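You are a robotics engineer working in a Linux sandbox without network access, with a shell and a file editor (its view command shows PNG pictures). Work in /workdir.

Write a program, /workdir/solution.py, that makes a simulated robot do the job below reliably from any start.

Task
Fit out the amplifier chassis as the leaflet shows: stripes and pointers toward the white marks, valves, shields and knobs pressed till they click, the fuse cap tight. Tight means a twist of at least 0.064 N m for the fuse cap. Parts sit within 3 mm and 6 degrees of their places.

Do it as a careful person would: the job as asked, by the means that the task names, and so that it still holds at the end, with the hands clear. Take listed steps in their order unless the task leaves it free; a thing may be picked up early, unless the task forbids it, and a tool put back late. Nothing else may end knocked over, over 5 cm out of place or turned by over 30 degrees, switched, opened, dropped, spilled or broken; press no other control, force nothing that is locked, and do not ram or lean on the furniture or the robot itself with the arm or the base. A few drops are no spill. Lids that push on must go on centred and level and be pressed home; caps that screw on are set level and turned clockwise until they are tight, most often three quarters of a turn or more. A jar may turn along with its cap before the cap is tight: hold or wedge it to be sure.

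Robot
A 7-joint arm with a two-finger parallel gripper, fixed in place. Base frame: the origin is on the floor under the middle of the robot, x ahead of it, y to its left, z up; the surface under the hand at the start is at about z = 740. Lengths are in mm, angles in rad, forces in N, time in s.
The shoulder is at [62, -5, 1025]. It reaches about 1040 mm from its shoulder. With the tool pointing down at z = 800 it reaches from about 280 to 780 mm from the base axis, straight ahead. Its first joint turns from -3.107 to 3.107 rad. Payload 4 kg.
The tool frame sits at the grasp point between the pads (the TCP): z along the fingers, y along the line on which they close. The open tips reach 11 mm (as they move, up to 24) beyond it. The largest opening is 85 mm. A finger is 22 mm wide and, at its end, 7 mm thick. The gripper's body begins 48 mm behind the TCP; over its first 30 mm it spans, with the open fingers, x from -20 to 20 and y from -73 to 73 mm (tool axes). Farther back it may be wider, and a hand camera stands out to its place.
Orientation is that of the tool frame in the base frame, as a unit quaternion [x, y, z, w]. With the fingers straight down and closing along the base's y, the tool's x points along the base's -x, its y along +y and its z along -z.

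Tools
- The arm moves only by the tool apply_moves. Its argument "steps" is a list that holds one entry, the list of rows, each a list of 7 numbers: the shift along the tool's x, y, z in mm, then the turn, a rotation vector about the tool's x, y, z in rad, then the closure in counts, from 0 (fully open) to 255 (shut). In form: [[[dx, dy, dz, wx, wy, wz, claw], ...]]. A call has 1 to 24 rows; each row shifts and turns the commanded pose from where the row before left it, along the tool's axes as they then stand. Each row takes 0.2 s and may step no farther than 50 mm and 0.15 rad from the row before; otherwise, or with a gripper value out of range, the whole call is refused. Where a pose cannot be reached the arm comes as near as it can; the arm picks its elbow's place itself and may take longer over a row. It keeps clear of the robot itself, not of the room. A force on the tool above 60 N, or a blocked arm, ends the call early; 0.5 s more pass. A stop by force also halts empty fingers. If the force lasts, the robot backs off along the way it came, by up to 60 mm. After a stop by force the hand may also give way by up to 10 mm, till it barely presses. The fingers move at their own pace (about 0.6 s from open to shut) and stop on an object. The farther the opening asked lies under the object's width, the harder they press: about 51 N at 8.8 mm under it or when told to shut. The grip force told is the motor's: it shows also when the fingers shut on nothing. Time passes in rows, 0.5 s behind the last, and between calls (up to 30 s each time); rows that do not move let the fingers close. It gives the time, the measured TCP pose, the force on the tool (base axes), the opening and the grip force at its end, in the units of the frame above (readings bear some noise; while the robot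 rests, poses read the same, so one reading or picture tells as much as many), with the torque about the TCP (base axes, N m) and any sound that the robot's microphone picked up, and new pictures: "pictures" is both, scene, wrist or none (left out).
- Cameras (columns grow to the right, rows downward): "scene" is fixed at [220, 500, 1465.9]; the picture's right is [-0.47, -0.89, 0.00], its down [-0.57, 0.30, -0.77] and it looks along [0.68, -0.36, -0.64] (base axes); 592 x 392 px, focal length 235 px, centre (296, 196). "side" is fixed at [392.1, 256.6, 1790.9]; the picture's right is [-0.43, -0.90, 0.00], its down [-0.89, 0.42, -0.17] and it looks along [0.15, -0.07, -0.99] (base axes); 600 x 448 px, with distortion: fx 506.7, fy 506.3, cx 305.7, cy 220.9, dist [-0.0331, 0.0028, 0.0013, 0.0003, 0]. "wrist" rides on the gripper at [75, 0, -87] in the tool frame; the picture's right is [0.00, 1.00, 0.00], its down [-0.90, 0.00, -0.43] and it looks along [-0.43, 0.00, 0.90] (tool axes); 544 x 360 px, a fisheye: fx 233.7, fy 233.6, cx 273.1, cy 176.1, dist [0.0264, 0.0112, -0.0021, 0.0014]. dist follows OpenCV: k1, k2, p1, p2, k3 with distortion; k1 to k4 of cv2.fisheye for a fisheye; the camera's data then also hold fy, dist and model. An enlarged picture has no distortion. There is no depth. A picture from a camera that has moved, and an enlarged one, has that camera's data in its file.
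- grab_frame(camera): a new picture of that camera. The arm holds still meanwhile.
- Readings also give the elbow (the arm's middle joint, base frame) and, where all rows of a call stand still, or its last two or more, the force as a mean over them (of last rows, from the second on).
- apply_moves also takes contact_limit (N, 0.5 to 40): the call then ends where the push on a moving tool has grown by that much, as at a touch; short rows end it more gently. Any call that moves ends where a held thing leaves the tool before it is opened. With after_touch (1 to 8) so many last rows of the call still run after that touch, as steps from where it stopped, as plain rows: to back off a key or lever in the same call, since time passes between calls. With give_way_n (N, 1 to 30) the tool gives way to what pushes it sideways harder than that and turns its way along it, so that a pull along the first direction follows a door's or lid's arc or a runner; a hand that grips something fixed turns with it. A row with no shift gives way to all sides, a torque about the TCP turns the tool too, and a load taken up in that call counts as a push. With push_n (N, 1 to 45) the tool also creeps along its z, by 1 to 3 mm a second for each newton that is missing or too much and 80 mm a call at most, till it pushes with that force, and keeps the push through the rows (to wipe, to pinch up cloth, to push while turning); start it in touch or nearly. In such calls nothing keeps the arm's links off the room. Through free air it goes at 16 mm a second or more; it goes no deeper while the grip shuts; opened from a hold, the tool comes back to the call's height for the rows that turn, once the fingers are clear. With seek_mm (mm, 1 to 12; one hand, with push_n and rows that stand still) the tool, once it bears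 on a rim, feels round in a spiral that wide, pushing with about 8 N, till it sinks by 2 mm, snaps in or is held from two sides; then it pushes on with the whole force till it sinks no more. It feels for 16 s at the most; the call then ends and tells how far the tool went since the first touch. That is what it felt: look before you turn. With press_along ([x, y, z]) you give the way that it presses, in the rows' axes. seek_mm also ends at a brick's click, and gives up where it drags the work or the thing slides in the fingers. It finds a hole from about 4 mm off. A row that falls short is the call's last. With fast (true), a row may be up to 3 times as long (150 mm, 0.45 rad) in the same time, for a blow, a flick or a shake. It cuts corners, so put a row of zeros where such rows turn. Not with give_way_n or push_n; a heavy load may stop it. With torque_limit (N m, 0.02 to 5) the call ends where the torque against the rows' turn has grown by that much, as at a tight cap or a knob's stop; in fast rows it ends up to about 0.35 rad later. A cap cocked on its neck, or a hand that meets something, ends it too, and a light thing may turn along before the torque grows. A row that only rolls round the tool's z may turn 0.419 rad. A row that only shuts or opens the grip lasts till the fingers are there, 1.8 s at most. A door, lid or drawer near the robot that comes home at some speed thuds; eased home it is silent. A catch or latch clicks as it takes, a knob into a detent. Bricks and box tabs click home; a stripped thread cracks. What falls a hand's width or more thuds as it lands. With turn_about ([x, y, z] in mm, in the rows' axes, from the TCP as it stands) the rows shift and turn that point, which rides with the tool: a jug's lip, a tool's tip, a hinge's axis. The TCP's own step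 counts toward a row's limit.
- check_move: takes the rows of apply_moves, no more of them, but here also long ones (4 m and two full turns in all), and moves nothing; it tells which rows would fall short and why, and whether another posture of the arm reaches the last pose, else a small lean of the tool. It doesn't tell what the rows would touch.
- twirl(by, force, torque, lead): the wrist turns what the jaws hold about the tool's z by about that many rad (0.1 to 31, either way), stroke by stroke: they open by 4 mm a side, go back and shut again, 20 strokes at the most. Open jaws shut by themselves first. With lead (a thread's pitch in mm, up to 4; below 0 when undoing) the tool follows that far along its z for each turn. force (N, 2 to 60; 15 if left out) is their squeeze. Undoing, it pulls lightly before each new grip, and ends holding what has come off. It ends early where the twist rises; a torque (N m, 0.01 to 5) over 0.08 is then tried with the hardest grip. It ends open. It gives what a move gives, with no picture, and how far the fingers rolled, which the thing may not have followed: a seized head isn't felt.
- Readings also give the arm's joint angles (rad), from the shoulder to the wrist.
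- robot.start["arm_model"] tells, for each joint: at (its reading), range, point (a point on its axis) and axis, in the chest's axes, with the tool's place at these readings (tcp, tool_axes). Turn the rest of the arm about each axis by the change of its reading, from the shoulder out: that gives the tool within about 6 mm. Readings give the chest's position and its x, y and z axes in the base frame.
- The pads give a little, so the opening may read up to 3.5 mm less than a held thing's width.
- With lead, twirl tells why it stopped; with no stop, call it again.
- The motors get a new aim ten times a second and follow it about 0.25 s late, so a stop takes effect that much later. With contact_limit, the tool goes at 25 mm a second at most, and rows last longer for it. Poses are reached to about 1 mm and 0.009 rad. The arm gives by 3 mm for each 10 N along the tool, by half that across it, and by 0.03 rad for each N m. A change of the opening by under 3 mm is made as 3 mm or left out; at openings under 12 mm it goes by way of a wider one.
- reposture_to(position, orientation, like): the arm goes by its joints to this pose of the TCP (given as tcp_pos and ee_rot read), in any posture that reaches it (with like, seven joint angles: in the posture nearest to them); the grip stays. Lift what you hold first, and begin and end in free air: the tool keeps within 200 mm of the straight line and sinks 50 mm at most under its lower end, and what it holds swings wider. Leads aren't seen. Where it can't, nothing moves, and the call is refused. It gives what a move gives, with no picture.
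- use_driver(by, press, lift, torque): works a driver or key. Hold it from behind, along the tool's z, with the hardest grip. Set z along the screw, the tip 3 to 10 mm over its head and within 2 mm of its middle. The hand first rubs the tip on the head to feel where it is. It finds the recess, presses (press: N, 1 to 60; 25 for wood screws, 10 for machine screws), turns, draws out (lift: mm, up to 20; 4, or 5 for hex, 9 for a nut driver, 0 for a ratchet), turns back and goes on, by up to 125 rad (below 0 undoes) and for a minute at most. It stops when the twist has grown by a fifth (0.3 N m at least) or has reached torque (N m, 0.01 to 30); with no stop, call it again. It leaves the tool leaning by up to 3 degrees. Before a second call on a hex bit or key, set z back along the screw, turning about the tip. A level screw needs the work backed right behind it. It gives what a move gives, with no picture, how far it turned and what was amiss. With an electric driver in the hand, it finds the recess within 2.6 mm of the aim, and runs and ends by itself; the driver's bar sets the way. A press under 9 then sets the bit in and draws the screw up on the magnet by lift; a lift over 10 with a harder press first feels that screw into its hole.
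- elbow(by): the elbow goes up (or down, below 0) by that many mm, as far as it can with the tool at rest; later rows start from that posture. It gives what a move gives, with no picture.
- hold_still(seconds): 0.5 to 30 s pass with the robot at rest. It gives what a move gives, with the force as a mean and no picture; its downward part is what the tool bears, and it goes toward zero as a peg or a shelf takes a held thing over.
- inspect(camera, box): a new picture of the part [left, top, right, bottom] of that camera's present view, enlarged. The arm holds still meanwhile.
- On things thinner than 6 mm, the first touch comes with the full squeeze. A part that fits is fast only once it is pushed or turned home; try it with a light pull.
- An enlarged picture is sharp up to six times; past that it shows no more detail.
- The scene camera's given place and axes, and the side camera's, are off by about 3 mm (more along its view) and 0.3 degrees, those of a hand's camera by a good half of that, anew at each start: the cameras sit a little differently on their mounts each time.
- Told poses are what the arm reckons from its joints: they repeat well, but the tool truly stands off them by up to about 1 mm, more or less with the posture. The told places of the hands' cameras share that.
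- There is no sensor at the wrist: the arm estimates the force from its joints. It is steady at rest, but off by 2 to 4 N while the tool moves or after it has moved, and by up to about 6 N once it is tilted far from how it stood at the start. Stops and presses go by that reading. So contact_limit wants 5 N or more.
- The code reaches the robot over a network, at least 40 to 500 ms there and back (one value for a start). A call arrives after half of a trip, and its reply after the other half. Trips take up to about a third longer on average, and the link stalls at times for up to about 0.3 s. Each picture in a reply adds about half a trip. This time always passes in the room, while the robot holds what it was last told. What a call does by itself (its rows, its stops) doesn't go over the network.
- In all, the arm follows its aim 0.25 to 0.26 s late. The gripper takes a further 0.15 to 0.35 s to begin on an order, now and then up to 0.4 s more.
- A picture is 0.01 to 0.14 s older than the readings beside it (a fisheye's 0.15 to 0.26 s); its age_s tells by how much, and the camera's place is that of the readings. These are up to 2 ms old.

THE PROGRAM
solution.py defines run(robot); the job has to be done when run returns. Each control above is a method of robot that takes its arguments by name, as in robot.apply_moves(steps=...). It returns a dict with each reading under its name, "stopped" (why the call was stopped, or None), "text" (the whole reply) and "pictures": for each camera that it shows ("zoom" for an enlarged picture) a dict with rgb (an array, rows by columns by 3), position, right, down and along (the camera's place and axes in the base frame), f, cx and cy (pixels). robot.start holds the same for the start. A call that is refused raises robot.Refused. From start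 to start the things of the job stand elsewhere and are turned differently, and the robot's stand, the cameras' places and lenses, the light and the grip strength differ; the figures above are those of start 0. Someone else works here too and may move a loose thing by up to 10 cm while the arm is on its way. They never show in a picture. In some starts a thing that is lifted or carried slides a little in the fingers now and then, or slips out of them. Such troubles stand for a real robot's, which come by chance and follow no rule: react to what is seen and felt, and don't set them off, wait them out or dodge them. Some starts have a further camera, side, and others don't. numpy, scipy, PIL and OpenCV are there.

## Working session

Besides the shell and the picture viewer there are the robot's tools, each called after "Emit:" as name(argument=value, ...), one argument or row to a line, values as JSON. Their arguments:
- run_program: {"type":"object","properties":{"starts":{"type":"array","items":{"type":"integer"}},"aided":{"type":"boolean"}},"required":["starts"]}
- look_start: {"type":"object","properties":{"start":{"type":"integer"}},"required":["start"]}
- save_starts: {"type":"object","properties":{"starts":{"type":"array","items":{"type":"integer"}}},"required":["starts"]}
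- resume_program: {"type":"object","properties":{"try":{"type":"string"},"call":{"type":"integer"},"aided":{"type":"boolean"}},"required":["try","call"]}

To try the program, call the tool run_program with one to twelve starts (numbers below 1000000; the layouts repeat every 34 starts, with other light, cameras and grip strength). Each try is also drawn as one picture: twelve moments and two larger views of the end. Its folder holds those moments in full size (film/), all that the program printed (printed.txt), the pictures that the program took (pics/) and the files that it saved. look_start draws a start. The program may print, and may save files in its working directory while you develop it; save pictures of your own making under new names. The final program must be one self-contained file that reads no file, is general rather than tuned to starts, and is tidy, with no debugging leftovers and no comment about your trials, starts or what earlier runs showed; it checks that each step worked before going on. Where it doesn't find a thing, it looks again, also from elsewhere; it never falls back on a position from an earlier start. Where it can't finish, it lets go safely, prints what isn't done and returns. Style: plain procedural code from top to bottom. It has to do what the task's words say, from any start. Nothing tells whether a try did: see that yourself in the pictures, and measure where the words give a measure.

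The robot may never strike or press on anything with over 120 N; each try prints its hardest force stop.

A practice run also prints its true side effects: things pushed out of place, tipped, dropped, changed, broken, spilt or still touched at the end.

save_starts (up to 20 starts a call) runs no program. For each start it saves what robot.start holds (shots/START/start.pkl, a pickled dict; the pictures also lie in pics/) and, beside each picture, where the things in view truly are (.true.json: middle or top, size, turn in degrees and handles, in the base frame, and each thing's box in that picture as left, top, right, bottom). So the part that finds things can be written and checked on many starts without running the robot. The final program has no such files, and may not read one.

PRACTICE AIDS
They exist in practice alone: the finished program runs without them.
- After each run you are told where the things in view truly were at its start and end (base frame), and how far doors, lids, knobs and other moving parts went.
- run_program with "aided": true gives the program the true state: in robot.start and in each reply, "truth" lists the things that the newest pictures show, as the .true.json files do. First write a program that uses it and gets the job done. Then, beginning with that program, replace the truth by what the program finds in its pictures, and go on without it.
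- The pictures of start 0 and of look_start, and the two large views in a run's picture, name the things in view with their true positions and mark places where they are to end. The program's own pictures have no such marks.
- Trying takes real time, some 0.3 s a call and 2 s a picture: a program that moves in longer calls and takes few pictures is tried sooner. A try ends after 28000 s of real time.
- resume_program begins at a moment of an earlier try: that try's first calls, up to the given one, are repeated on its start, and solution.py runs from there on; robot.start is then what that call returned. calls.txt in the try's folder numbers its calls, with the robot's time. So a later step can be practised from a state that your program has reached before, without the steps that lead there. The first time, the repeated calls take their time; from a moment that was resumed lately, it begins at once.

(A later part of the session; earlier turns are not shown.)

```bash
cd /workdir; cat src/h_plan.py; cat dev.py
```

```text
# ---------------------------------------------------------------- choosing grasps

# lines on a part along which the pads can bear: both ends, the way they close, the width there, and a preference
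HOLDS = {
    'rectifier': [((0, 0, 58), (0, 0, 75), X, 38.4, 0), ((0, 0, 11), (0, 0, 32), X, 31.4, 0)],
    'power': [((0, 0, 35), (0, 0, 77), X, 28.6, 0), ((0, 0, 11), (0, 0, 32), X, 31.4, -0.2)],
    'preamp': [((0, 0, 9), (0, 0, 49), X, 20.8, 0), ((-4, 0, 30.5), (4, 0, 30.5), Z, 61, -1.5)],
    'shield': [((0, 0, 0), (0, 0, 64), X, 27.4, 0), ((-10, 0, 32.5), (10, 0, 32.5), Z, 65, -0.7)],
    'fuse': [((0, 0, 20), (0, 0, 32), X, 6.3, 0), ((0, 0, 0), (0, 0, 20), X, 6.3, -1)],
    'cap': [((0, 0, 0), (0, 0, 17), X, 18.3, 0), ((-7, 0, 9), (7, 0, 9), Z, 18, -0.5)],
    'knob': [((0, -3.8, 17), (0, 11.9, 17), X, 9.4, 1.0), ((0, 0, 4), (0, 0, 12.5), X, 15.6, 0),
             ((0, -3.35, 12.5), (0, -3.35, 20), Y, 30.5, -0.2), ((0, 0, 0), (0, 0, 3.1), X, 21, -0.6),
             ((0, -4, 10), (0, 9, 10), Z, 20, -0.3)],
}
ROLLS = spin(np.arange(24) * 15 * DEG)


def hold_options(kind, a, b, across, width):
    """Tool poses (in the part's frame) that put the pads on a line, and how firmly each holds."""
    a, b = np.array(a, float), np.array(b, float)
    length, along, tip = np.linalg.norm(b - a), unit(b - a), tip_reach(width)
    normal = np.cross(across, along)
    leans = np.arange(0, 360 if kind == 'knob' else 181, 15) * DEG
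    lean, flip, bite, slide = grid(leans, (1, -1), (1.8 if kind == 'fuse' else 2.5, 4.5, 7.5, 11, 16), np.arange(-16, length + 16)).T
    inward = np.where(np.sin(lean) < -0.01, -1, 1)[:, None] * normal
    axes = axes_from(flip[:, None] * across, np.sin(lean)[:, None] * normal - np.cos(lean)[:, None] * along)
    tools = pose(a + slide[:, None] * along + (bite - 11 * abs(np.cos(lean)))[:, None] * inward - tip * axes[:, :, 2], axes)
    stations = np.arange(0.25, length, 0.5)
    local = carry(inverse(tools), a + stations[:, None] * along)
    touch = (abs(local[..., 0]) < 10.5) & (local[..., 2] < tip - 0.5) & (local[..., 2] > tip - 35)
    contact = touch.sum(1) / 2
    centres, radii, is_end = hand_spheres(width + 3)
    good = np.flatnonzero((contact >= min(9, 0.8 * length, 0.5 * width)) & ((abs(np.sin(lean)) > 0.1) | (bite == 11)))
    good = good[clearance(tools[good], centres, radii + 2.5 * ~is_end, SOLIDS[kind]) > 0.3]
    firm = np.minimum(contact, 24) / 20 + np.minimum(bite, 9) / 8
    leading = np.where(np.cos(lean) > -0.01, np.argmax(touch, 1), np.argmax(touch[:, ::-1], 1)) / 2
    bucket = np.c_[lean, flip, bite, (leading + 0.1) // max(length / 4, 2.5)]
    good = good[np.argsort(-firm[good] + 0.001 * abs(slide[good] - length / 2), kind='stable')]
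    good = good[np.unique(bucket[good], axis=0, return_index=True)[1]]
    return tools[good], firm[good]


def side_view(kind, grips):
    """How far off its axis the hand's camera sees a part that is held like this."""
    rays = carry(inverse(grips), state['eye'][:3, 3]) - 0.3 * LENGTH[kind] * Z
    return np.arccos(abs(unit(rays)[..., 2]))


def grasps(kind):
    """All the grasps of a kind of part, in rows that differ by a roll about its axis: tool poses, holds, widths and worth."""
    if kind not in state['grasps']:
        options = [hold_options(kind, *hold[:4]) for hold in HOLDS[kind]]
        tools = pose(axes=ROLLS[:1 if kind == 'knob' else None, None]) @ np.concatenate([T for T, _ in options])
        hold = np.concatenate([np.full(len(T), i) for i, (T, _) in enumerate(options)])
        width, liking = np.array([entry[3:] for entry in HOLDS[kind]])[hold].T
        worth = np.tile(np.concatenate([firm for _, firm in options]) + liking, (len(tools), 1))
        if LENGTH[kind] > 30:
            worth -= np.clip((42 * DEG - side_view(kind, inverse(tools[0]))) / (24 * DEG), 0, 1)
        if kind in STRIPED:
            worth += np.clip(-2 * unit(carry(tools, state['eye'][:3, 3]) * (1, 1, 0))[..., 1] - 0.6, 0, 1)
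        if kind == 'knob':
            worth -= 0.13 * np.maximum(abs(carry(inverse(tools), 15 * Z)[..., 0]) - 5, 0)
        state['grasps'][kind] = dict(tool=tools, hold=hold, width=width, worth=worth)
    return state['grasps'][kind]


def hand_room(tools, width, solids):
    """The least gap around the hand at these poses and on its way to them."""
    centres, radii, is_end = hand_spheres(width)
    behind = np.vstack([(centres - back * Z)[is_end | (centres[:, 0] > 40)] for back in (20, 45)])
    sizes = radii + 3.0 * ~is_end
    return clearance(tools, np.vstack([centres, behind]), np.r_[sizes, np.tile(sizes[is_end | (centres[:, 0] > 40)], 2)],
                     solids, 6.0, 0.0)


def grasp_merit(kind, place, solids, rise, wanted=True):
    """For each grasp of a part at that place, how good it is there: 0 at best, -inf where the hand or the arm can't be."""
    table = grasps(kind)
    tools = place @ table['tool']
    merit = np.where((tools[..., 2, 2] < 0.1) & wanted, -4 * np.clip(tools[..., 2, 2] + 0.49, 0, 0.4), -np.inf)
    for width in np.unique(table['width']):
        for spare, weight in ((0, 0.15), (5, 0.15), (12, 0.06)):
            some = np.isfinite(merit) & (table['width'] == width)
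            gaps = hand_room(tools[some], min(width + spare, 85), solids)
            merit[some] += np.where((gaps > 0.8) | (spare > 5), weight * (np.maximum(gaps, -3) - 6), -np.inf)
    some = np.isfinite(merit)
    merit[some] += best_joints(tools[some], solids, rise)[1]
    return merit


def variants(kind, place, merit, free):
    """The place and the grasps' merit there, for each roll about the part's axis if that is free."""
    if not free or kind == 'knob':
        return [(place, merit)]
    return [(place @ pose(axes=roll), np.roll(merit, -k, 0)) for k, roll in enumerate(ROLLS)]


def seat_options(kind, seat, solids):
    merit = grasp_merit(kind, seat, solids, ENTRY[kind] + 30)
    merit -= angle_between(-grasps(kind)['tool'][..., :3, 2], Z) * (0.9 if kind in ('knob', 'cap', 'fuse') else 0.5)
    return variants(kind, seat, merit, kind not in KEYED)


def free_spots(near, count):
    """Bare places on the table, within easy reach, where a part can be put down."""
    points = state['bare']
    room = np.min([distance(points + 5 * Z, solid) for solid in scene_solids()[1:]], 0)
    room = np.minimum(room, inside_table(points) - 20)
    cost = (np.linalg.norm(points - near, axis=1) + 4 * np.maximum(abs(np.linalg.norm((points - state['shoulder'])[:, :2], axis=1) - 490) - 70, 0)
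            + 8 * np.maximum(130 - room, 0))
    spots = []
    while len(spots) < count and np.isfinite(cost).any():
        spots.append(points[np.argmin(cost)])
        cost[np.linalg.norm(points - spots[-1], axis=1) < 130] = np.inf
    return spots


def resting_options(kind, spot, solids, lying):
    """The ways a part can be put down at a spot, upright or lying: its pose and each grasp's merit there."""
    if lying:
        ways = [R @ spin(side * LYING[kind], Y) for R in ROLLS[::2] for side in ((1, -1) if kind == 'knob' else (1,))]
    else:
        ways = {'knob': ROLLS[::2], 'fuse': []}.get(kind, ROLLS[:1])
    options = []
    for R in ways:
        place = pose(spot - (skin(kind) @ R.T)[:, 2].min() * Z - R @ middle_of(kind) * (1, 1, 0), R)
        options += variants(kind, place, grasp_merit(kind, place, solids, 50), True)
    return options


def best_move(start, options, bonus=0):
    """The best grasp that suits both the start and one of the options: merit, grasp and place."""
    merits = np.array([(start + merit).max() for _, merit in options]) + bonus
    place, merit = options[np.argmax(merits)]
    return merits.max(), np.unravel_index(np.argmax(start + merit), start.shape), place


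def is_open(seat, part):
    """Whether no other loose part is in the way at the seat."""
    points = carry(seat_pose(seat), skin(seat['kind']))
    return all(distance(points, solid).min() > 1 for other in located() if other is not part and other['seat'] is None
               for solid in solids_of(other))


def plan_move(part, seats, direct):
    """How to grasp the part and where to take it, as (merit, grasp, place, seat); the seat is None on the way to one."""
    kind, solids = part['kind'], scene_solids(part)
    worth, unread = grasps(kind)['worth'], kind in STRIPED and not part['marked']
    seats = [seat for seat in seats if seat['kind'] == kind and is_open(seat, part)]
    if direct and (unread or not seats):
        return None
    start = grasp_merit(kind, part['pose'], solids, 50) + worth - part['mishaps'] * state['dice'].random(worth.shape[1])
    if not np.isfinite(start).any():
        return None
    ends = [seat_options(kind, seat_pose(seat), solids) for seat in seats]
    if direct:
        moves = [(*best_move(start, options), seat) for options, seat in zip(ends, seats)]
        best = max(moves, key=lambda entry: entry[0])
        return best if np.isfinite(best[0]) else None
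    spots = free_spots(part['pose'][:3, 3], 2)
    rests = [option for spot in spots for option in resting_options(kind, spot, solids, False)]
    onward = np.max([merit for options in ends for _, merit in options], 0) if ends and not unread else 0
    for stage in range(3):
        if stage == 1:
            rests += [option for spot in spots for option in resting_options(kind, spot, solids, True)]
        if rests:
            bonus = np.array([(merit + onward + worth).max() for _, merit in rests])
            if kind in STRIPED:
                bonus += [0.5 * place[:2, 1] @ unit((place[:3, 3] - state['shoulder'])[:2]) for place, _ in rests]
            if unread and stage < 2:
                bonus[[place[2, 2] < 0.9 for place, _ in rests]] = -np.inf
            best = best_move(start, rests, bonus)
            if np.isfinite(best[0]):
                return (*best, None)
            if stage:
                onward = np.max([merit + extra for (_, merit), extra in zip(rests, bonus)], 0)
    return None


def tip_poses(points, yaw):
    """Tool poses, upright or leaning, that put the lowest edge of the shut finger tips at the points; and their merit."""
    lean, bearing, roll = grid(np.array([0, 14, 28, 42]) * DEG, np.arange(8) * 45 * DEG, np.arange(12) * 30 * DEG)[7 * 12:].T
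    axes = turn(lean[:, None] * heading(yaw + bearing)) @ spin(yaw + roll) @ spin(np.pi, X)
    edge = np.c_[-np.clip(10 * axes[:, 2, :2], -1, 1) * (10.5, 6.5), np.full(len(axes), tip_reach(0))]
    tools = pose(points[:, None] - (axes @ edge[..., None])[..., 0], axes)
    return tools, np.broadcast_to(-1.5 * lean - 0.7 * abs(np.sin(2 * roll)), tools.shape[:2]).copy()


def push_ways(part, fixed):
    """Directions and distances that bring a wedged part into the open, the best first."""
    points, middle = skin(part['kind']), centre_of(part)
    ways = heading(np.arange(48) * 7.5 * DEG) @ state['chassis']['pose'][:3, :3].T
    lengths, foot = np.arange(0, 170, 10), carry(part['pose'], points)[:, 2].min()
    shifts = ways[:, None] * lengths[:, None]
    gaps = clearance(shifted(part['pose'], shifts.reshape(-1, 3) + 3 * Z), points, np.zeros(len(points)), fixed[1:], 5.0, -20)
    gaps, ends = gaps.reshape(48, -1), middle + shifts
    tall = [solid for solid in scene_solids(part)[1:] if distance(np.r_[solid[0][:2, 3], foot + 3], solid) < 0 or solid[0][2, 3] > foot]
    room = sum(np.minimum(np.min([distance(ends + up * Z, solid) for solid in tall], 0) / enough, 1) for up, enough in ((0, 50), (50, 80)))
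    cost = 0.35 * lengths - 100 * room + 0.6 * np.maximum(np.linalg.norm((ends - state['shoulder'])[..., :2], axis=-1) - 660, 0)
    cost += 15 * part['mishaps'] * state['dice'].random((48, 1))
    cost[(np.minimum.accumulate(gaps, 1) < min(gaps[0, 0], 0) - 2) | (lengths < 20) | (inside_table(ends + 80 * ways[:, None]) < 0)] = np.inf
    return [(ways[i], lengths[np.argmin(cost[i])]) for i in np.argsort(cost.min(1)) if np.isfinite(cost[i].min())]


def plan_push(part):
    """Where the shut fingers start, and the shift that pushes a wedged part into the open; or None."""
    solids, own, middle = scene_solids(), solids_of(part), centre_of(part)
    fixed = scene_solids(*[other for other in located() if other['seat'] is None and not stands(other)], part)
    points = carry(part['pose'], skin(part['kind'])) - middle
    centres, radii, is_end = hand_spheres(0)
    for way, length in push_ways(part, fixed)[:24]:
        across = np.cross(Z, way)
        back, side, up = grid((17, 32, 60), (0, 0.3, -0.3, 0.6, -0.6), (2.5, 6, 11)).T
        level = middle + (side * (points @ across).max())[:, None] * across
        touch = level + (first_hit(level - 150 * way, np.tile(way, (len(level), 1)), own).clip(0, 150) - 150)[:, None] * way
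        starts = touch - back[:, None] * way
        starts[:, 2] = middle[2] + np.minimum(points[:, 2].min() + up, -1)
        tools, merit = tip_poses(starts, np.arctan2(way[1], way[0]))
        travels = np.repeat(back + length - 9, tools.shape[1])
        tools, merit = tools.reshape(-1, 4, 4), (merit - (2 * abs(side) + back / 50 + up / 15)[:, None]).ravel()
        gaps = hand_room(tools, 0, solids)
        for share in np.linspace(1, 0.1, 10):
            some = np.flatnonzero(gaps > 1.2)
            along = shifted(tools[some], share * travels[some, None] * way)
            gaps[some] = np.minimum(gaps[some], clearance(along, centres, radii + 3.0 * ~is_end, fixed, 6.0, 0.0))
        some = np.flatnonzero(gaps > 1.2)
        joints, ease = best_joints(tools[some], solids, 30)
        for i in np.argsort(-(merit[some] + 0.25 * gaps[some] + ease))[:min(np.isfinite(ease).sum(), 40)]:
            postures, slack = joints_like(shifted(tools[some[i]], travels[some[i]] * way), joints[i])
            if slack[0] > 0.06 and abs(postures[0] - joints[i]).max() < 1:
                return tools[some[i]], travels[some[i]] * way
    return None


def stands(part):
    return abs(part['pose'][2, 2]) > 0.97


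def seat_pose(seat):
    return state['chassis']['pose'] @ pose([*seat['at'], {'fuse': 2, 'cap': 20}.get(seat['kind'], 0)])


KEYED = ('rectifier', 'power', 'knob')
# the heights of a part's foot at which it meets its seat, and below which it has found its way in
ENTRY = dict(rectifier=12, power=12, preamp=8, shield=61, fuse=18, cap=11, knob=14)
ENTERED = dict(rectifier=8.2, power=8.2, preamp=4.3, shield=4.5, fuse=7, cap=3.5, knob=7)
LYING = dict(rectifier=87 * DEG, power=91.5 * DEG, preamp=90 * DEG, shield=90 * DEG, fuse=90 * DEG, cap=90 * DEG, knob=102 * DEG)

import pickle,time,os,cProfile,pstats,resource
np.set_printoptions(precision=2,suppress=True,linewidth=200)
LOG=[]; CALLS=[0]; T0=time.time(); _print=print
class DevStop(BaseException): pass
def print(*a):
    LOG.append(' '.join(map(str,a)))
    with open('log.txt','a') as f: f.write(LOG[-1]+'\n')
    if not LOG[-1].startswith(('#','Trying','Not done')): _print(*a)
def fmt(a):
    if isinstance(a,np.ndarray) and a.shape==(4,4): return '<%.1f %.1f %.1f z(%.2f %.2f %.2f) yaw%.1f>'%(*a[:3,3],*a[:3,2],np.arctan2(a[1,0],a[0,0])/DEG)
    if isinstance(a,(float,np.floating)): return '%.2f'%a
    if isinstance(a,tuple): return ','.join(map(str,a))
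    return str(a)[:90]
def note(tag,*a):
    n=len(LOG)
    if a and isinstance(a[-1],list) and a[-1] and isinstance(a[-1][0],dict):
        V=a[-1]; a=a[:-1]; kind='chassis' if tag=='chassis' else a[0]; T=a[-1]; ims=[]
        for v in V:
            im=v['rgb']; im=np.ascontiguousarray((255*np.clip(im/np.percentile(im[::4,::4],99.5),0,1)**.8).astype(np.uint8))
            local,asp=aspect_in(v,kind,T[None]); px,sh=in_view(v,carry(local[0],aspects(kind)[0][asp[0]][:,:3]))
            for p,s in zip(px,sh):
                if abs(p).max()<5000: cv2.circle(im,tuple(int(round(x*8)) for x in p),11,(0,255,255) if s else (255,0,255),-1,cv2.LINE_AA,3)
            ims.append(cv2.resize(im,(400,400),interpolation=cv2.INTER_AREA))
        cv2.imwrite('n%03d.jpg'%n,np.hstack(ims)[:,:,::-1])
        pickle.dump(dict(tag=tag,kind=kind,pose=T,grey=state['grey'],grip=state.get('grip'),views=[{k:(x.astype(np.uint8) if k=='rgb' else x.astype(np.float16) if k=='depth' else x) for k,x in v.items() if k not in('lines','tints','busy')} for v in V]),open('n%03d.pkl'%n,'wb'))
    print('#%d c%d t%.0f r%.0f/%.0f'%(n,CALLS[0],state['reply']['time_s'],time.time()-T0,time.process_time()),tag,*map(fmt,a))
def checkpoint():
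    pickle.dump({k:v for k,v in state.items() if k not in('robot','aspects','grasps','reply')},open('cp%03d.pkl'%CALLS[0],'wb'))
    note('checkpoint',resource.getrusage(0).ru_maxrss//1024)
def restore():
    robot=state['robot']; t0=robot.start['time_s']
    class W:
        Refused=robot.Refused; start=robot.start
        def __getattr__(s,n):
            def f(**k):
                if state['reply']['time_s']>t0+CAP or time.time()-T0>REAL or os.path.exists('/workdir/STOP'): raise DevStop()
                if n!='check_move': CALLS[0]+=1
                try: r=getattr(robot,n)(**k)
                except robot.Refused as e: note('REFUSED',n,str(e)[:90],joints_now(),np.array(k.get('like',[]))); raise
                if r.get('stopped') and not any(w in r['stopped'] for w in('as much as was asked','it sank','twist')): note('STOP',n,r['stopped'],np.array(r['tcp_pos']),np.array(r['ft_force']),np.array(r['joint angles']))
                if r.get('heard') and r['heard']!='snap': note('HEARD',r['heard'])
                return r
            return f
    state['robot']=W()
    if RESUME and t0>0:
        keep=pickle.load(open(RESUME,'rb')); keep.pop('tool'); state.update(keep); CALLS[0]=int(RESUME.split('cp')[-1][:-4])
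        return True
    return False
_run=run
def run(robot):
    P=cProfile.Profile()
    try: P.runcall(_run,robot) if PROFILE else _run(robot)
    except DevStop: print('Stopping: dev cap.')
    if PROFILE: P.dump_stats('prof.out')
    print('open:',' '.join(s['kind'] for s in state['seats'] if not s['done']),'t%.0f'%state['reply']['time_s'])
RESUME=None; CAP=3600; REAL=5400; PROFILE=False; ONLY=None
```

```bash
cd /workdir; cat src/g_find.py
```

```text
# ---------------------------------------------------------------- finding things

def tint_map(views, points, tint):
    """For each point, how much it looks like that tint in the views that show it."""
    alike, count = 0, 0.3
    for view in views:
        pixels, shown = in_view(view, carry(inverse(view['camera']), points))
        alike, count = alike + shown * likeness(view, pixels, list(TINTS).index(tint)), count + shown
    return alike / count


def edge_map(views, points):
    """For each point, how many edges run near it in the views that show it."""
    busy, count = 0, 0.3
    for view in views:
        if 'busy' not in view:
            view['busy'] = cv2.GaussianBlur(np.linalg.norm(lines_of(view, 2)[0], axis=2) ** 2, (0, 0), 10)
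        pixels, shown = in_view(view, carry(inverse(view['camera']), points))
        busy, count = busy + shown * np.minimum(sample(view['busy'], pixels), 0.1) * 10, count + shown
    return busy / count


def plot(centre, reach, pitch, z):
    """A square of points around the centre, and its shape."""
    steps = np.arange(-reach, reach + 1, pitch)
    return grid(centre[0] + steps, centre[1] + steps, [z]), (len(steps), len(steps))


def find_fixture(kind, views, centre, reach):
    """The pose of the chassis, rack, board or leaflet, or None."""
    level, pitch = {'chassis': (DECK, 14), 'rack': (20, 10), 'board': (8, 10), 'leaflet': (43, 12)}[kind]
    points, shape = plot(centre, reach, pitch, state['table'] + level)
    heat = ndimage.uniform_filter(tint_map(views, points, MAIN_TINT[kind]).reshape(shape), 3 if kind == 'leaflet' else 9).ravel()
    spot = carry(SHEET, [134, 49, 0]) if kind == 'leaflet' else (kind != 'chassis') * level * Z
    seeds = pose(points[np.argsort(-heat)[:500], None], spin(np.arange(0, 360, 8) * DEG)).reshape(-1, 4, 4) @ pose(-spot)
    alike = [sum(colour_response(view, kind, some)[0].mean(1) for view in views) for some in np.array_split(seeds, 15)]
    seeds = seeds[np.argsort(-np.concatenate(alike))[:4000]]
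    best = sift(kind, seeds, views, 7.0, 1.5, 60, freedom_of((10, 10, 1), (0, 0, 0.1)))[:1]
    return best[0], merit_of(kind, best, views, 1.5)[0]


def map_table(views):
    """Notes the table top's outline, and the cloth on it as a thing to keep off."""
    points, shape = plot(state['chassis']['pose'][:3, 3], 800, 10, state['table'])
    bare = ndimage.binary_opening(tint_map(views, points, 'table').reshape(shape) > 0.4, iterations=2)
    labels = ndimage.label(bare | (ground_under(points) > state['table'] + 1).reshape(shape))[0].ravel()
    state['outline'] = cv2.convexHull(points[labels == labels[len(labels) // 2], :2].astype(np.float32))[:, 0]
    state['bare'] = points[bare.ravel() & (inside_table(points) > 60)]
    cloth = ndimage.binary_opening(tint_map(views, points + 20 * Z, 'teal').reshape(shape) > 0.4)
    labels, count = ndimage.label(cloth & (ground_under(points) < state['table'] + 1).reshape(shape))
    for label in range(1, count + 1):
        if np.sum(labels == label) > 60:
            middle, size, angle = cv2.minAreaRect(points[labels.ravel() == label, :2].astype(np.float32))
            state['cloths'].append(dict(kind='cloth', pose=pose([*middle, state['table']], spin(angle * DEG)),
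                                        solids=[block(-size[0] / 2, size[0] / 2, -size[1] / 2, size[1] / 2, 0, 33)]))
    state['things'] += state['cloths']


def inside_table(points):
    """How far the points are from the table's edge."""
    corners = state['outline']
    sides = unit(np.roll(corners, -1, 0) - corners)
    offsets = points[..., None, :2] - corners
    return (sides[:, 0] * offsets[..., 1] - sides[:, 1] * offsets[..., 0]).min(-1)


def ground_under(points):
    """The height of what lies under these points."""
    fixed = [solid for name in ('chassis', 'rack', 'board') for solid in solids_of(state[name])]
    above = points * (1, 1, 0) + 2000 * Z
    return np.maximum(2000 - first_hit(above, np.broadcast_to(-Z, above.shape), fixed), state['table'])


def plausible(part, poses):
    """Near 1 for poses in which the part stands in a hole or on a seat, or rests on something without sinking into it."""
    kind, points = part['kind'], skin(part['kind'])
    gaps = clearance(poses, points, np.zeros(len(points)), scene_solids(part), worst=-20)
    for place in homes(kind) + [seat_pose(seat) for seat in state['seats'] if seat['kind'] == kind]:
        foot = (inverse(place) @ poses)[:, :3, 3]
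        gaps[(np.hypot(foot[:, 0], foot[:, 1]) < 5) & (foot[:, 2] > -4) & (foot[:, 2] < 12) & (poses[:, 2, 2] > 0.9)] = 0
    on_its_head = (kind in VALVES) & (poses[:, 2, 2] < -0.45)
    return (1 - 0.3 * on_its_head) / (1 + (np.maximum(abs(gaps) - 2.5, 0) / 4) ** 2)


def homes(kind):
    """The holes in which a part of this kind can stand."""
    fixture, holes, z = {'rectifier': ('rack', BIG_HOLES, 9), 'power': ('rack', BIG_HOLES, 9), 'preamp': ('rack', SMALL_HOLES, 13),
                         'fuse': ('board', [FUSE_BLOCK], 8)}.get(kind, ('rack', [], 0))
    return [state[fixture]['pose'] @ pose([*at, z]) for at in holes]


def is_taken(kind, place):
    middle = carry(place, middle_of(kind))
    return any(distance(middle, solid) < 2 for part in located() for solid in solids_of(part))


def located():
    return [part for part in state['parts'] if part['pose'] is not None and part is not state['held']]


def centre_of(part):
    return carry(part['pose'], middle_of(part['kind']))


def search(part, views, centre, reach, count):
    """The likeliest poses of parts of this one's kind around the centre, with their merit, the best first."""
    kind, found = part['kind'], []
    small = kind in ('cap', 'knob', 'fuse')
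    for home in homes(kind):
        fitted = refine(kind, home[None], views, [1.5, 1, 1, 0.7], freedom_of(1.5, 0.03))
        found.append(((6 if kind == 'fuse' else 1.5) * merit_of(kind, fitted, views, 0.7)[0], fitted[0]))
    axes = bearings(kind, 36 * DEG) if kind in ('cap', 'knob') else np.r_[axes_from(Z, heading(np.arange(24) * 15 * DEG)), [np.eye(3)]]
    seeds = resting_seeds(kind, views, centre, reach, axes, SOLIDS[kind][kind in VALVES][1][0])
    if kind == 'shield':
        seeds = np.r_[seeds, resting_seeds(kind, views, centre, reach, spin(np.array([0, np.pi]), X), LENGTH[kind])]
    blur = 1.8 if small else 2.5
    merit, middles = merit_of(kind, seeds, views, blur, 3), carry(seeds, middle_of(kind))
    for _ in range(count):
        if not np.any(merit > 0):
            break
        gap = np.linalg.norm(middles - middles[np.argmax(merit)], axis=1)
        near = np.flatnonzero(gap < 30)
        near = seeds[near[np.argsort(-merit[near])[:400]]]
        merit[gap < 22] = 0
        best = sift(kind, near, views, blur, 0.7, 40, freedom_of((4, 4, 0.7), (0.05, 0.05, 0.2)))
        if not small:
            best = np.r_[best, sift(kind, leaning(kind, near[:30]), views, blur, 0.7, 40, freedom_of(3, 0.15))]
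        worth = merit_of(kind, best, views, 0.7) * plausible(part, best)
        found.append((worth.max(), best[np.argmax(worth)]))
    return sorted(found, key=lambda entry: -entry[0])


def resting_seeds(kind, views, centre, reach, axes, level):
    """Poses with these axes that rest on the ground wherever the views show the part's tint that high above it."""
    points, shape = plot(centre, reach, 4 if LENGTH[kind] < 40 else 5, 0)
    ground = ground_under(points)
    points[:, 2] = ground + level
    heat = np.maximum(tint_map(views, points, MAIN_TINT[kind]), 0.5 * (kind == 'fuse'))
    heat = ndimage.uniform_filter(heat.reshape(shape), 2 if kind == 'fuse' else 3).ravel() * edge_map(views, points)
    heat *= (inside_table(points) > 10) & (ground < state['table'] + DECK + 25)
    for solid in scene_solids(state['chassis'], state['rack'], state['board'], *state['cloths'])[1:]:
        heat[distance(points, solid) < 2] = 0
    hottest = np.argsort(-heat)[:min({'cap': 500, 'knob': 200}.get(kind, 2500), np.sum(heat > 0.08))]
    anchor = 21 * Z if kind in STRIPED else middle_of(kind)
    rest = -((skin(kind) - anchor) @ axes[:, 2].T).min(0)
    return pose((points[hottest] - level * Z)[:, None] + rest[:, None] * Z, axes).reshape(-1, 4, 4) @ pose(-anchor)


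def leaning(kind, poses):
    """The poses with either end propped up by various amounts."""
    propped = []
    for end, angle in grid((0, LENGTH[kind]), np.array([12, 25, 40]) * DEG):
        pivots, hinges = carry(poses, end * Z), unit(np.cross(poses[:, :3, 2], Z) + 1e-3 * X)
        propped.append(pose(pivots, turn((-angle if end else angle) * hinges)) @ pose(-pivots) @ poses)
    return np.concatenate(propped)


def lose(part, near):
    part.update(pose=None, hint=np.r_[near[:2], state['table']], hunts=0, marked=False, seat=None)


def close_fit(part, views):
    """The pose near the part's rough one that suits the close views best, and its merit."""
    kind, rough = part['kind'], part['pose']
    middle, freedom = middle_of(kind), freedom_of(4, 0.2)
    seeds = pose(carry(rough, middle) + grid(*[(-2, 2)] * 3)[:, None], bearings(kind, (30 if kind == 'knob' else 15) * DEG))
    best = sift(kind, seeds.reshape(-1, 4, 4) @ pose(-middle), views, 2.0, 0.4, 100, freedom)[:2]
    shifts = pose(np.linspace(-0.25, 0.25, 11)[:, None] * LENGTH[kind] * Z)
    for place in (best[0], rough):
        for way in (place, end_for_end(kind, place)):
            best = np.r_[best, sift(kind, way @ shifts, views, 1.3, 0.4, 11, freedom)[:2]]
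    merit = merit_of(kind, best, views, 0.4) * (0.4 + 0.6 * plausible(part, best))
    return best[np.argmax(merit)], merit.max()


def close_views(part, count):
    place = part['pose']
    return look_round(carry(place, skin(part['kind'])[::3]), 220, LENGTH[part['kind']] + 50, count, 38 * DEG,
                      scene_solids(part)[1:], 1.5 * abs(WAYS[:, :2] @ place[:2, 2]))


def examine(part, doubt=1.0):
    """Measures the part's pose from close by. Tells whether it is there; with less doubt, less of it has to show."""
    kind, views, expected = part['kind'], [], centre_of(part)
    for _ in range(3):
        rough = centre_of(part)
        views = views[-2:] + close_views(part, 3)
        if len(views) < 2:
            break
        cover(views, scene_solids(part)[1:])
        part['pose'], merit = close_fit(part, views)
        note('examine', kind, merit, part['pose'], views)
        if merit > doubt * SURE[kind] and np.linalg.norm(centre_of(part) - rough) < 14:
            part['marked'] = kind in STRIPED and stands(part) and read_stripe(part, views)
            if kind in MOUTHS:
                read_ends(part, views)
            return True
        if merit < 0.7 * doubt * SURE[kind]:
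            break
    lose(part, expected)
    return False


def end_for_end(kind, place):
    return place @ pose(LENGTH[kind] * Z, spin(np.pi, Y))


def mouth_sign(view, kind, place):
    """How plainly the view shows the round opening that marks one end of a shield or cap, and how well it sees that end."""
    radius, z = MOUTHS[kind]
    places = place @ pose(grid(*[(-0.5, 0, 0.5)] * 2, np.arange(-1.2, 1.3, 0.4)))
    response, shown, *_ = edge_response(view, kind, places, 0.3, [0], edges=ring(radius, z))
    facing = unit(carry(inverse(place), view['camera'][:3, 3]) - z * Z)[2] * (1 if z else -1)
    return (response[0] * shown).sum(1).max() / max(shown.sum(1).max(), 1), facing * (shown.mean() > 0.6)


def read_ends(part, views):
    """Makes sure which way round a shield or cap lies, by the opening at one of its ends."""
    kind, others = part['kind'], scene_solids(part)[1:]
    ways = [part['pose'], end_for_end(kind, part['pose'])]
    for looks in range(4):
        signs, facing = np.array([[mouth_sign(view, kind, way) for view in views] for way in ways]).transpose(2, 0, 1)
        lead = ((signs - 0.52) * np.clip(facing - 0.15, 0, 0.5)).sum(1) @ (1, -1)
        note('ends', lead, signs.ravel(), facing.ravel())
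        if abs(lead) > 0.14 or looks == 3:
            break
        ends = [carry(way, ring(*MOUTHS[kind])[::4, :3]) for way in ways]
        wishes = [outlooks(end, others, views, 48 * DEG) + 5 * WAYS @ unit(end.mean(0) - centre_of(part)) for end in ends]
        view = look(centre_of(part), 220, LENGTH[kind] + 50, np.max(wishes, 0))
        if view is not None:
            cover([view], others)
            views.append(view)
    if lead < 0:
        part['pose'] = refine(kind, ways[1][None], views, [0.7, 0.5, 0.4], freedom_of(1, 0.02))[0]


def stripe_signs(view, place):
    """For each bearing round a big valve's base, how much the view shows a crisp light stripe there."""
    points = carry(place, 16.1 * BEARINGS + np.arange(14, 30, 1.5)[:, None, None] * Z)
    pixels, shown = in_view(view, carry(inverse(view['camera']), points))
    facing = BEARINGS @ unit(carry(inverse(place), view['camera'][:3, 3]) * (1, 1, 0)) * (shown.mean(0) > 0.45)
    light = np.sum(np.log(sample(view['rgb'], pixels)[..., 2] + 10) * shown, 0) / np.maximum(shown.sum(0), 1)
    signs = []
    for side in (1, -1):
        inner, rim, outer, beyond = (np.roll(light, side * steps) for steps in (2, 4, 5, 7))
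        signs.append(2 * inner - rim - outer - abs(light - inner) - abs(outer - beyond))
    return np.maximum(np.minimum(*signs), 0) * (facing > 0.35), facing


def turn_to_stripe(signs):
    """The turn about a valve's axis that points its frame's -y to the bearing with the strongest signs."""
    way = (signs * (BEARINGS @ BEARINGS[np.argmax(signs)] > 0.99)) @ BEARINGS
    return pose(axes=spin(np.arctan2(way[0], -way[1])))


def read_stripe(part, views):
    """Turns a standing big valve's pose to where its stripe is, or else to its unseen side. Tells whether the stripe was seen."""
    others, tried = scene_solids(part)[1:], np.zeros(len(BEARINGS), bool)
    for looks in range(5):
        signs, facing = np.array([stripe_signs(view, part['pose']) for view in views]).transpose(1, 0, 2)
        total = (signs ** 2 * np.maximum(facing, 0) ** 2).sum(0)
        peak = np.argmax(total)
        note('stripe', signs[:, peak], facing[:, peak])
        plain = (signs[:, peak] > 0.85) & (facing[:, peak] > (0.55 if tried[peak] else 0.75))
        if plain.any() or np.sum(signs[:, peak] > 0.8) > 1:
            part['pose'] = part['pose'] @ turn_to_stripe(total)
            return True
        if signs[:, peak].max() < 0.6 or tried[peak]:
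            seen = ndimage.uniform_filter1d(np.maximum(facing.max(0), 0), 15, mode='wrap') + tried
            peak = np.argmin(seen)
            if seen[peak] > 0.8 or looks == 4:
                break
        tried |= BEARINGS @ BEARINGS[peak] > 0.7
        spots = carry(part['pose'], 17 * BEARINGS[peak] + np.arange(14, 31, 4)[:, None] * Z)
        wish = outlooks(spots, others, views, 48 * DEG) + 5 * WAYS @ (part['pose'][:3, :3] @ BEARINGS[peak])
        view = look(centre_of(part), 220, LENGTH[part['kind']] + 50, wish)
        if view is not None:
            cover([view], others)
            views.append(view)
    part['pose'] = part['pose'] @ turn_to_stripe(np.exp(-5 * facing.max(0)))
    return False


def still_there(thing, views, least):
    """The thing's pose, drawn onto the views, if they show it about where it was; else None."""
    kind, place = thing['kind'], thing['pose'][None]
    if not views:
        return None
    cover(views, scene_solids(thing)[1:])
    fitted = refine(kind, place, views, [1.5, 1, 0.7, 0.5, 0.5], freedom_of(1.2, 0.015))
    moved = np.linalg.norm(carry(fitted[0], skin(kind)) - carry(place[0], skin(kind)), axis=1).max()
    merit = merit_of(kind, fitted, views, 0.7)[0]
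    note('still there', kind, merit, moved, fitted[0], views)
    return fitted[0] if merit > least and moved < 3.5 else None


def drawn_onto(fixture, views):
    return refine(fixture['kind'], fixture['pose'][None], views, [4, 3, 2, 1.4, 1, 0.7, 0.7], freedom_of((4, 4, 0.1), (0, 0, 0.03)))


def relocate(fixture):
    """Finds a fixture anew that seems to have been shifted."""
    kind, place = fixture['kind'], fixture['pose']
    views = look_round(carry(place, grid((-90, 90), (-60, 60), [22])), 450, 560, 4, 22 * DEG, [])
    cover(views, [])
    if len(views) > 1:
        poses = np.r_[drawn_onto(fixture, views), [find_fixture(kind, views, place[:3, 3], 200)[0]]]
        merit = merit_of(kind, poses, views, 1.5) * (1.2, 1)
        note('relocate', kind, merit, inverse(place) @ poses[np.argmax(merit)], poses[np.argmax(merit)], views)
        if merit.max() > 0.15:
            fixture['pose'] = shifted(poses[np.argmax(merit)], (place - poses[np.argmax(merit)])[2, 3] * Z)
    if kind == 'chassis':
        seated = [part for part in located() if part['seat'] is not None]
        views = look_round(carry(fixture['pose'], grid((-90, 90), (-40, 40), [10])), 330, 300, 4, 22 * DEG, [])
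        cover(views, [])
        if views:
            fixture['pose'] = drawn_onto(fixture, views)[0]
        for part in seated:
            part['pose'] = seat_pose(part['seat'])


def refit(fixture, views):
    """Follows a fixture that may have been shifted, if the views show enough of it."""
    cover(views, scene_solids(fixture)[1:])
    if agreement(fixture['kind'], fixture['pose'][None], views, 1.0)[2][0] > 0.8:
        fitted = drawn_onto(fixture, views)
        merit = merit_of(fixture['kind'], fitted, views, 1.0)[0]
        note('refit', fixture['kind'], merit, inverse(fixture['pose']) @ fitted[0])
        if merit > 0.2:
            fixture['pose'] = fitted[0]
        else:
            relocate(fixture)


def sweep(centre, reach, kinds):
    """Looks over an area: checks what is known to be there, and finds missing parts of these kinds."""
    spots = plot(centre, 0.6 * reach, 0.3 * reach, state['table'] + 10)[0]
    spots[:, 2] = ground_under(spots) + 10
    views = look_round(spots, 160 + 1.2 * reach, 2 * reach + 30, 4, 27 * DEG, scene_solids()[1:])
    if len(views) < 2:
        return
    for name in ('rack', 'board'):
        refit(state[name], views)
    note('sweep', 'chassis', np.round(centre), reach, state['chassis']['pose'], views)
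    for part in located():
        if part['seat'] is None and np.linalg.norm((centre_of(part) - centre)[:2]) < reach:
            if still_there(part, views, 0.6 * LIKELY[part['kind']]) is None:
                lose(part, centre_of(part))
    for kind in kinds:
        missing = [part for part in state['parts'] if part['kind'] == kind and part['pose'] is None]
        if not missing:
            continue
        cover(views, scene_solids()[1:])
        for merit, place in search(missing[0], views, centre, 1.3 * reach, len(missing) + 3):
            if missing and merit > 0.6 * LIKELY[kind] and not is_taken(kind, place): note('candidate', kind, merit, carry(place, middle_of(kind)))
            if missing and merit > LIKELY[kind] and not is_taken(kind, place):
                part, before = missing[0], dict(missing[0])
                part['pose'] = place
                if examine(part):
                    missing.pop(0)
                else:
                    part.update(before)


def hunt(part):
    """Looks for a missing part at the next place: where it was, then farther and farther off."""
    tiles = plot(part['hint'], 880, 220, state['table'])[0]
    tiles = tiles[(inside_table(tiles) > -30) & (np.linalg.norm((tiles - state['shoulder'])[:, :2], axis=1) < 1000)]
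    places = [(part['hint'], reach) for reach in ((55, 120) if part['kind'] == 'fuse' and part['moves'] else (120, 220))]
    places += [(tile, 150) for tile in tiles[np.argsort(np.linalg.norm(tiles - part['hint'], axis=1))]]
    part['hunts'] += 1
    if part['hunts'] > len(places):
        return False
    sweep(*places[part['hunts'] - 1], list(SURE) if part['hunts'] < 3 else [part['kind']])
    return True


def survey():
    """Finds the fixtures and the table, calibrates the hand's camera on the chassis, and finds the parts."""
    scene = state['robot'].start['pictures']['scene']
    views = [dict(make_view(scene, 85), tool=pose(-1000 * Z))]
    state['grey'] = table_grey(views)
    cover(views, [])
    chassis, merit = find_fixture('chassis', views, 600 * X, 600)
    if merit < 0.15:
        chassis = pose([600, 0, state['table'] + DECK], spin(-np.pi / 2))
    move(shifted(state['tool'], max(state['table'] + 340 - state['tool'][2, 3], 0) * Z))
    views = []
    for targets in ([(0, 170), (-280, 0), (280, 0), (0, -140)], [(-200, 200), (200, 200), (-380, -150), (380, -150), (0, 0)]):
        for target in targets:
            point = carry(chassis, [*target, -DECK])
            view = look(point, 500, 700, -3 * angle_between(WAYS, Z - 0.4 * chassis[:3, 1] * (target[1] > 0)))
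            views += [view] * (view is not None)
        if views and find_fixtures(views, chassis[:3, 3]):
            break
    else:
        raise Trouble('the chassis, rack, board and leaflet were not all found')
    map_table(views)
    state['headroom'] = 70
    calibrate_on_chassis()
    for name, offset, reach, kinds in (('rack', (40, 0, 0), 135, VALVES), ('board', (0, 0, 0), 190, ('cap', 'knob', 'shield', 'fuse'))):
        centre = carry(state[name]['pose'], [0, 0, 0])
        centre += offset[0] * unit((state['chassis']['pose'][:3, 3] - centre) * (1, 1, 0))
        for part in state['parts']:
            if part['kind'] in kinds:
                lose(part, centre)
        if ONLY and not set(kinds) & set(ONLY): continue
        sweep(centre, reach, kinds)


def find_fixtures(views, centre):
    state['grey'] = table_grey(views)
    for name in FIXTURES:
        state[name]['pose'] = None
    for name, reach in zip(FIXTURES, (400, 520, 480, 480)):
        cover(views, scene_solids()[1:])
        place, merit = find_fixture(name, views, centre, reach)
        note('fixture', name, merit, place)
        if merit < 0.13:
            return False
        state[name]['pose'] = shifted(place, (state['table'] + DECK * (name == 'chassis') - place[2, 3]) * Z)
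    cover(views, scene_solids()[1:])
    return True


def calibrate_on_chassis():
    """Looks at the chassis from near and far with the hand rolled all round, and at the fingers; and calibrates by that."""
    chassis, sightings, fingers = state['chassis'], [], []
    for k in range(16):
        far, size, x, lean = ((240, 210, -80, -0.4), (470, 260, 60, 0), (240, 210, 20, 0.4), (470, 260, -60, 0))[k % 4]
        wish = -4 * angle_between(WAYS, chassis['pose'][:3, :3] @ (lean, -abs(lean), 1))
        view = look(carry(chassis['pose'], x * X), far, size, wish, k * 45 * DEG)
        if view is not None:
            cover([view], [])
            sightings += chassis_sightings(chassis['pose'], [view])
            if k % 3 == 0:
                fingers += [snap(carry(state['tool'], [0, y, -5]), 52) for y in (-46, 46)]
        if len(sightings) >= 8:
            break
    if len(sightings) < 3 or not fingers:
        raise Trouble('the chassis cannot be seen well')
    fingers = finger_sighting(fingers)
    pickle.dump((chassis['pose'], sightings, fingers, state['eye']), open('cal.pkl', 'wb')) if ONLY != 0 else 0
    calibrate(chassis, sightings, *fingers)
    rise = chassis['pose'][2, 3] - DECK - state['table']
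    note('calibrated', k + 1, chassis['pose'], state['eye_fix'][:3, 3], Rotation.from_matrix(state['eye_fix'][:3, :3]).as_rotvec() / DEG, state['hand_fix'])
    state['table'] += rise
    state['bare'][:, 2] += rise
    for thing in state['things']:
        if thing is not chassis and thing['pose'] is not None:
            thing['pose'] = shifted(thing['pose'], rise * Z)


STRIPED = ('rectifier', 'power')
BEARINGS = heading(np.arange(144) * 2.5 * DEG)
MOUTHS = dict(shield=(5.75, 65), cap=(6.5, 0))
FIXTURES = ('chassis', 'leaflet', 'rack', 'board')
# the merit from which a part is likely there in wide views, and surely there in close views
LIKELY = dict(cap=0.2, knob=0.17, rectifier=0.2, power=0.17, shield=0.2, preamp=0.1, fuse=0.13)
SURE = dict(cap=0.28, knob=0.28, rectifier=0.17, power=0.16, shield=0.27, preamp=0.16, fuse=0.28)
```

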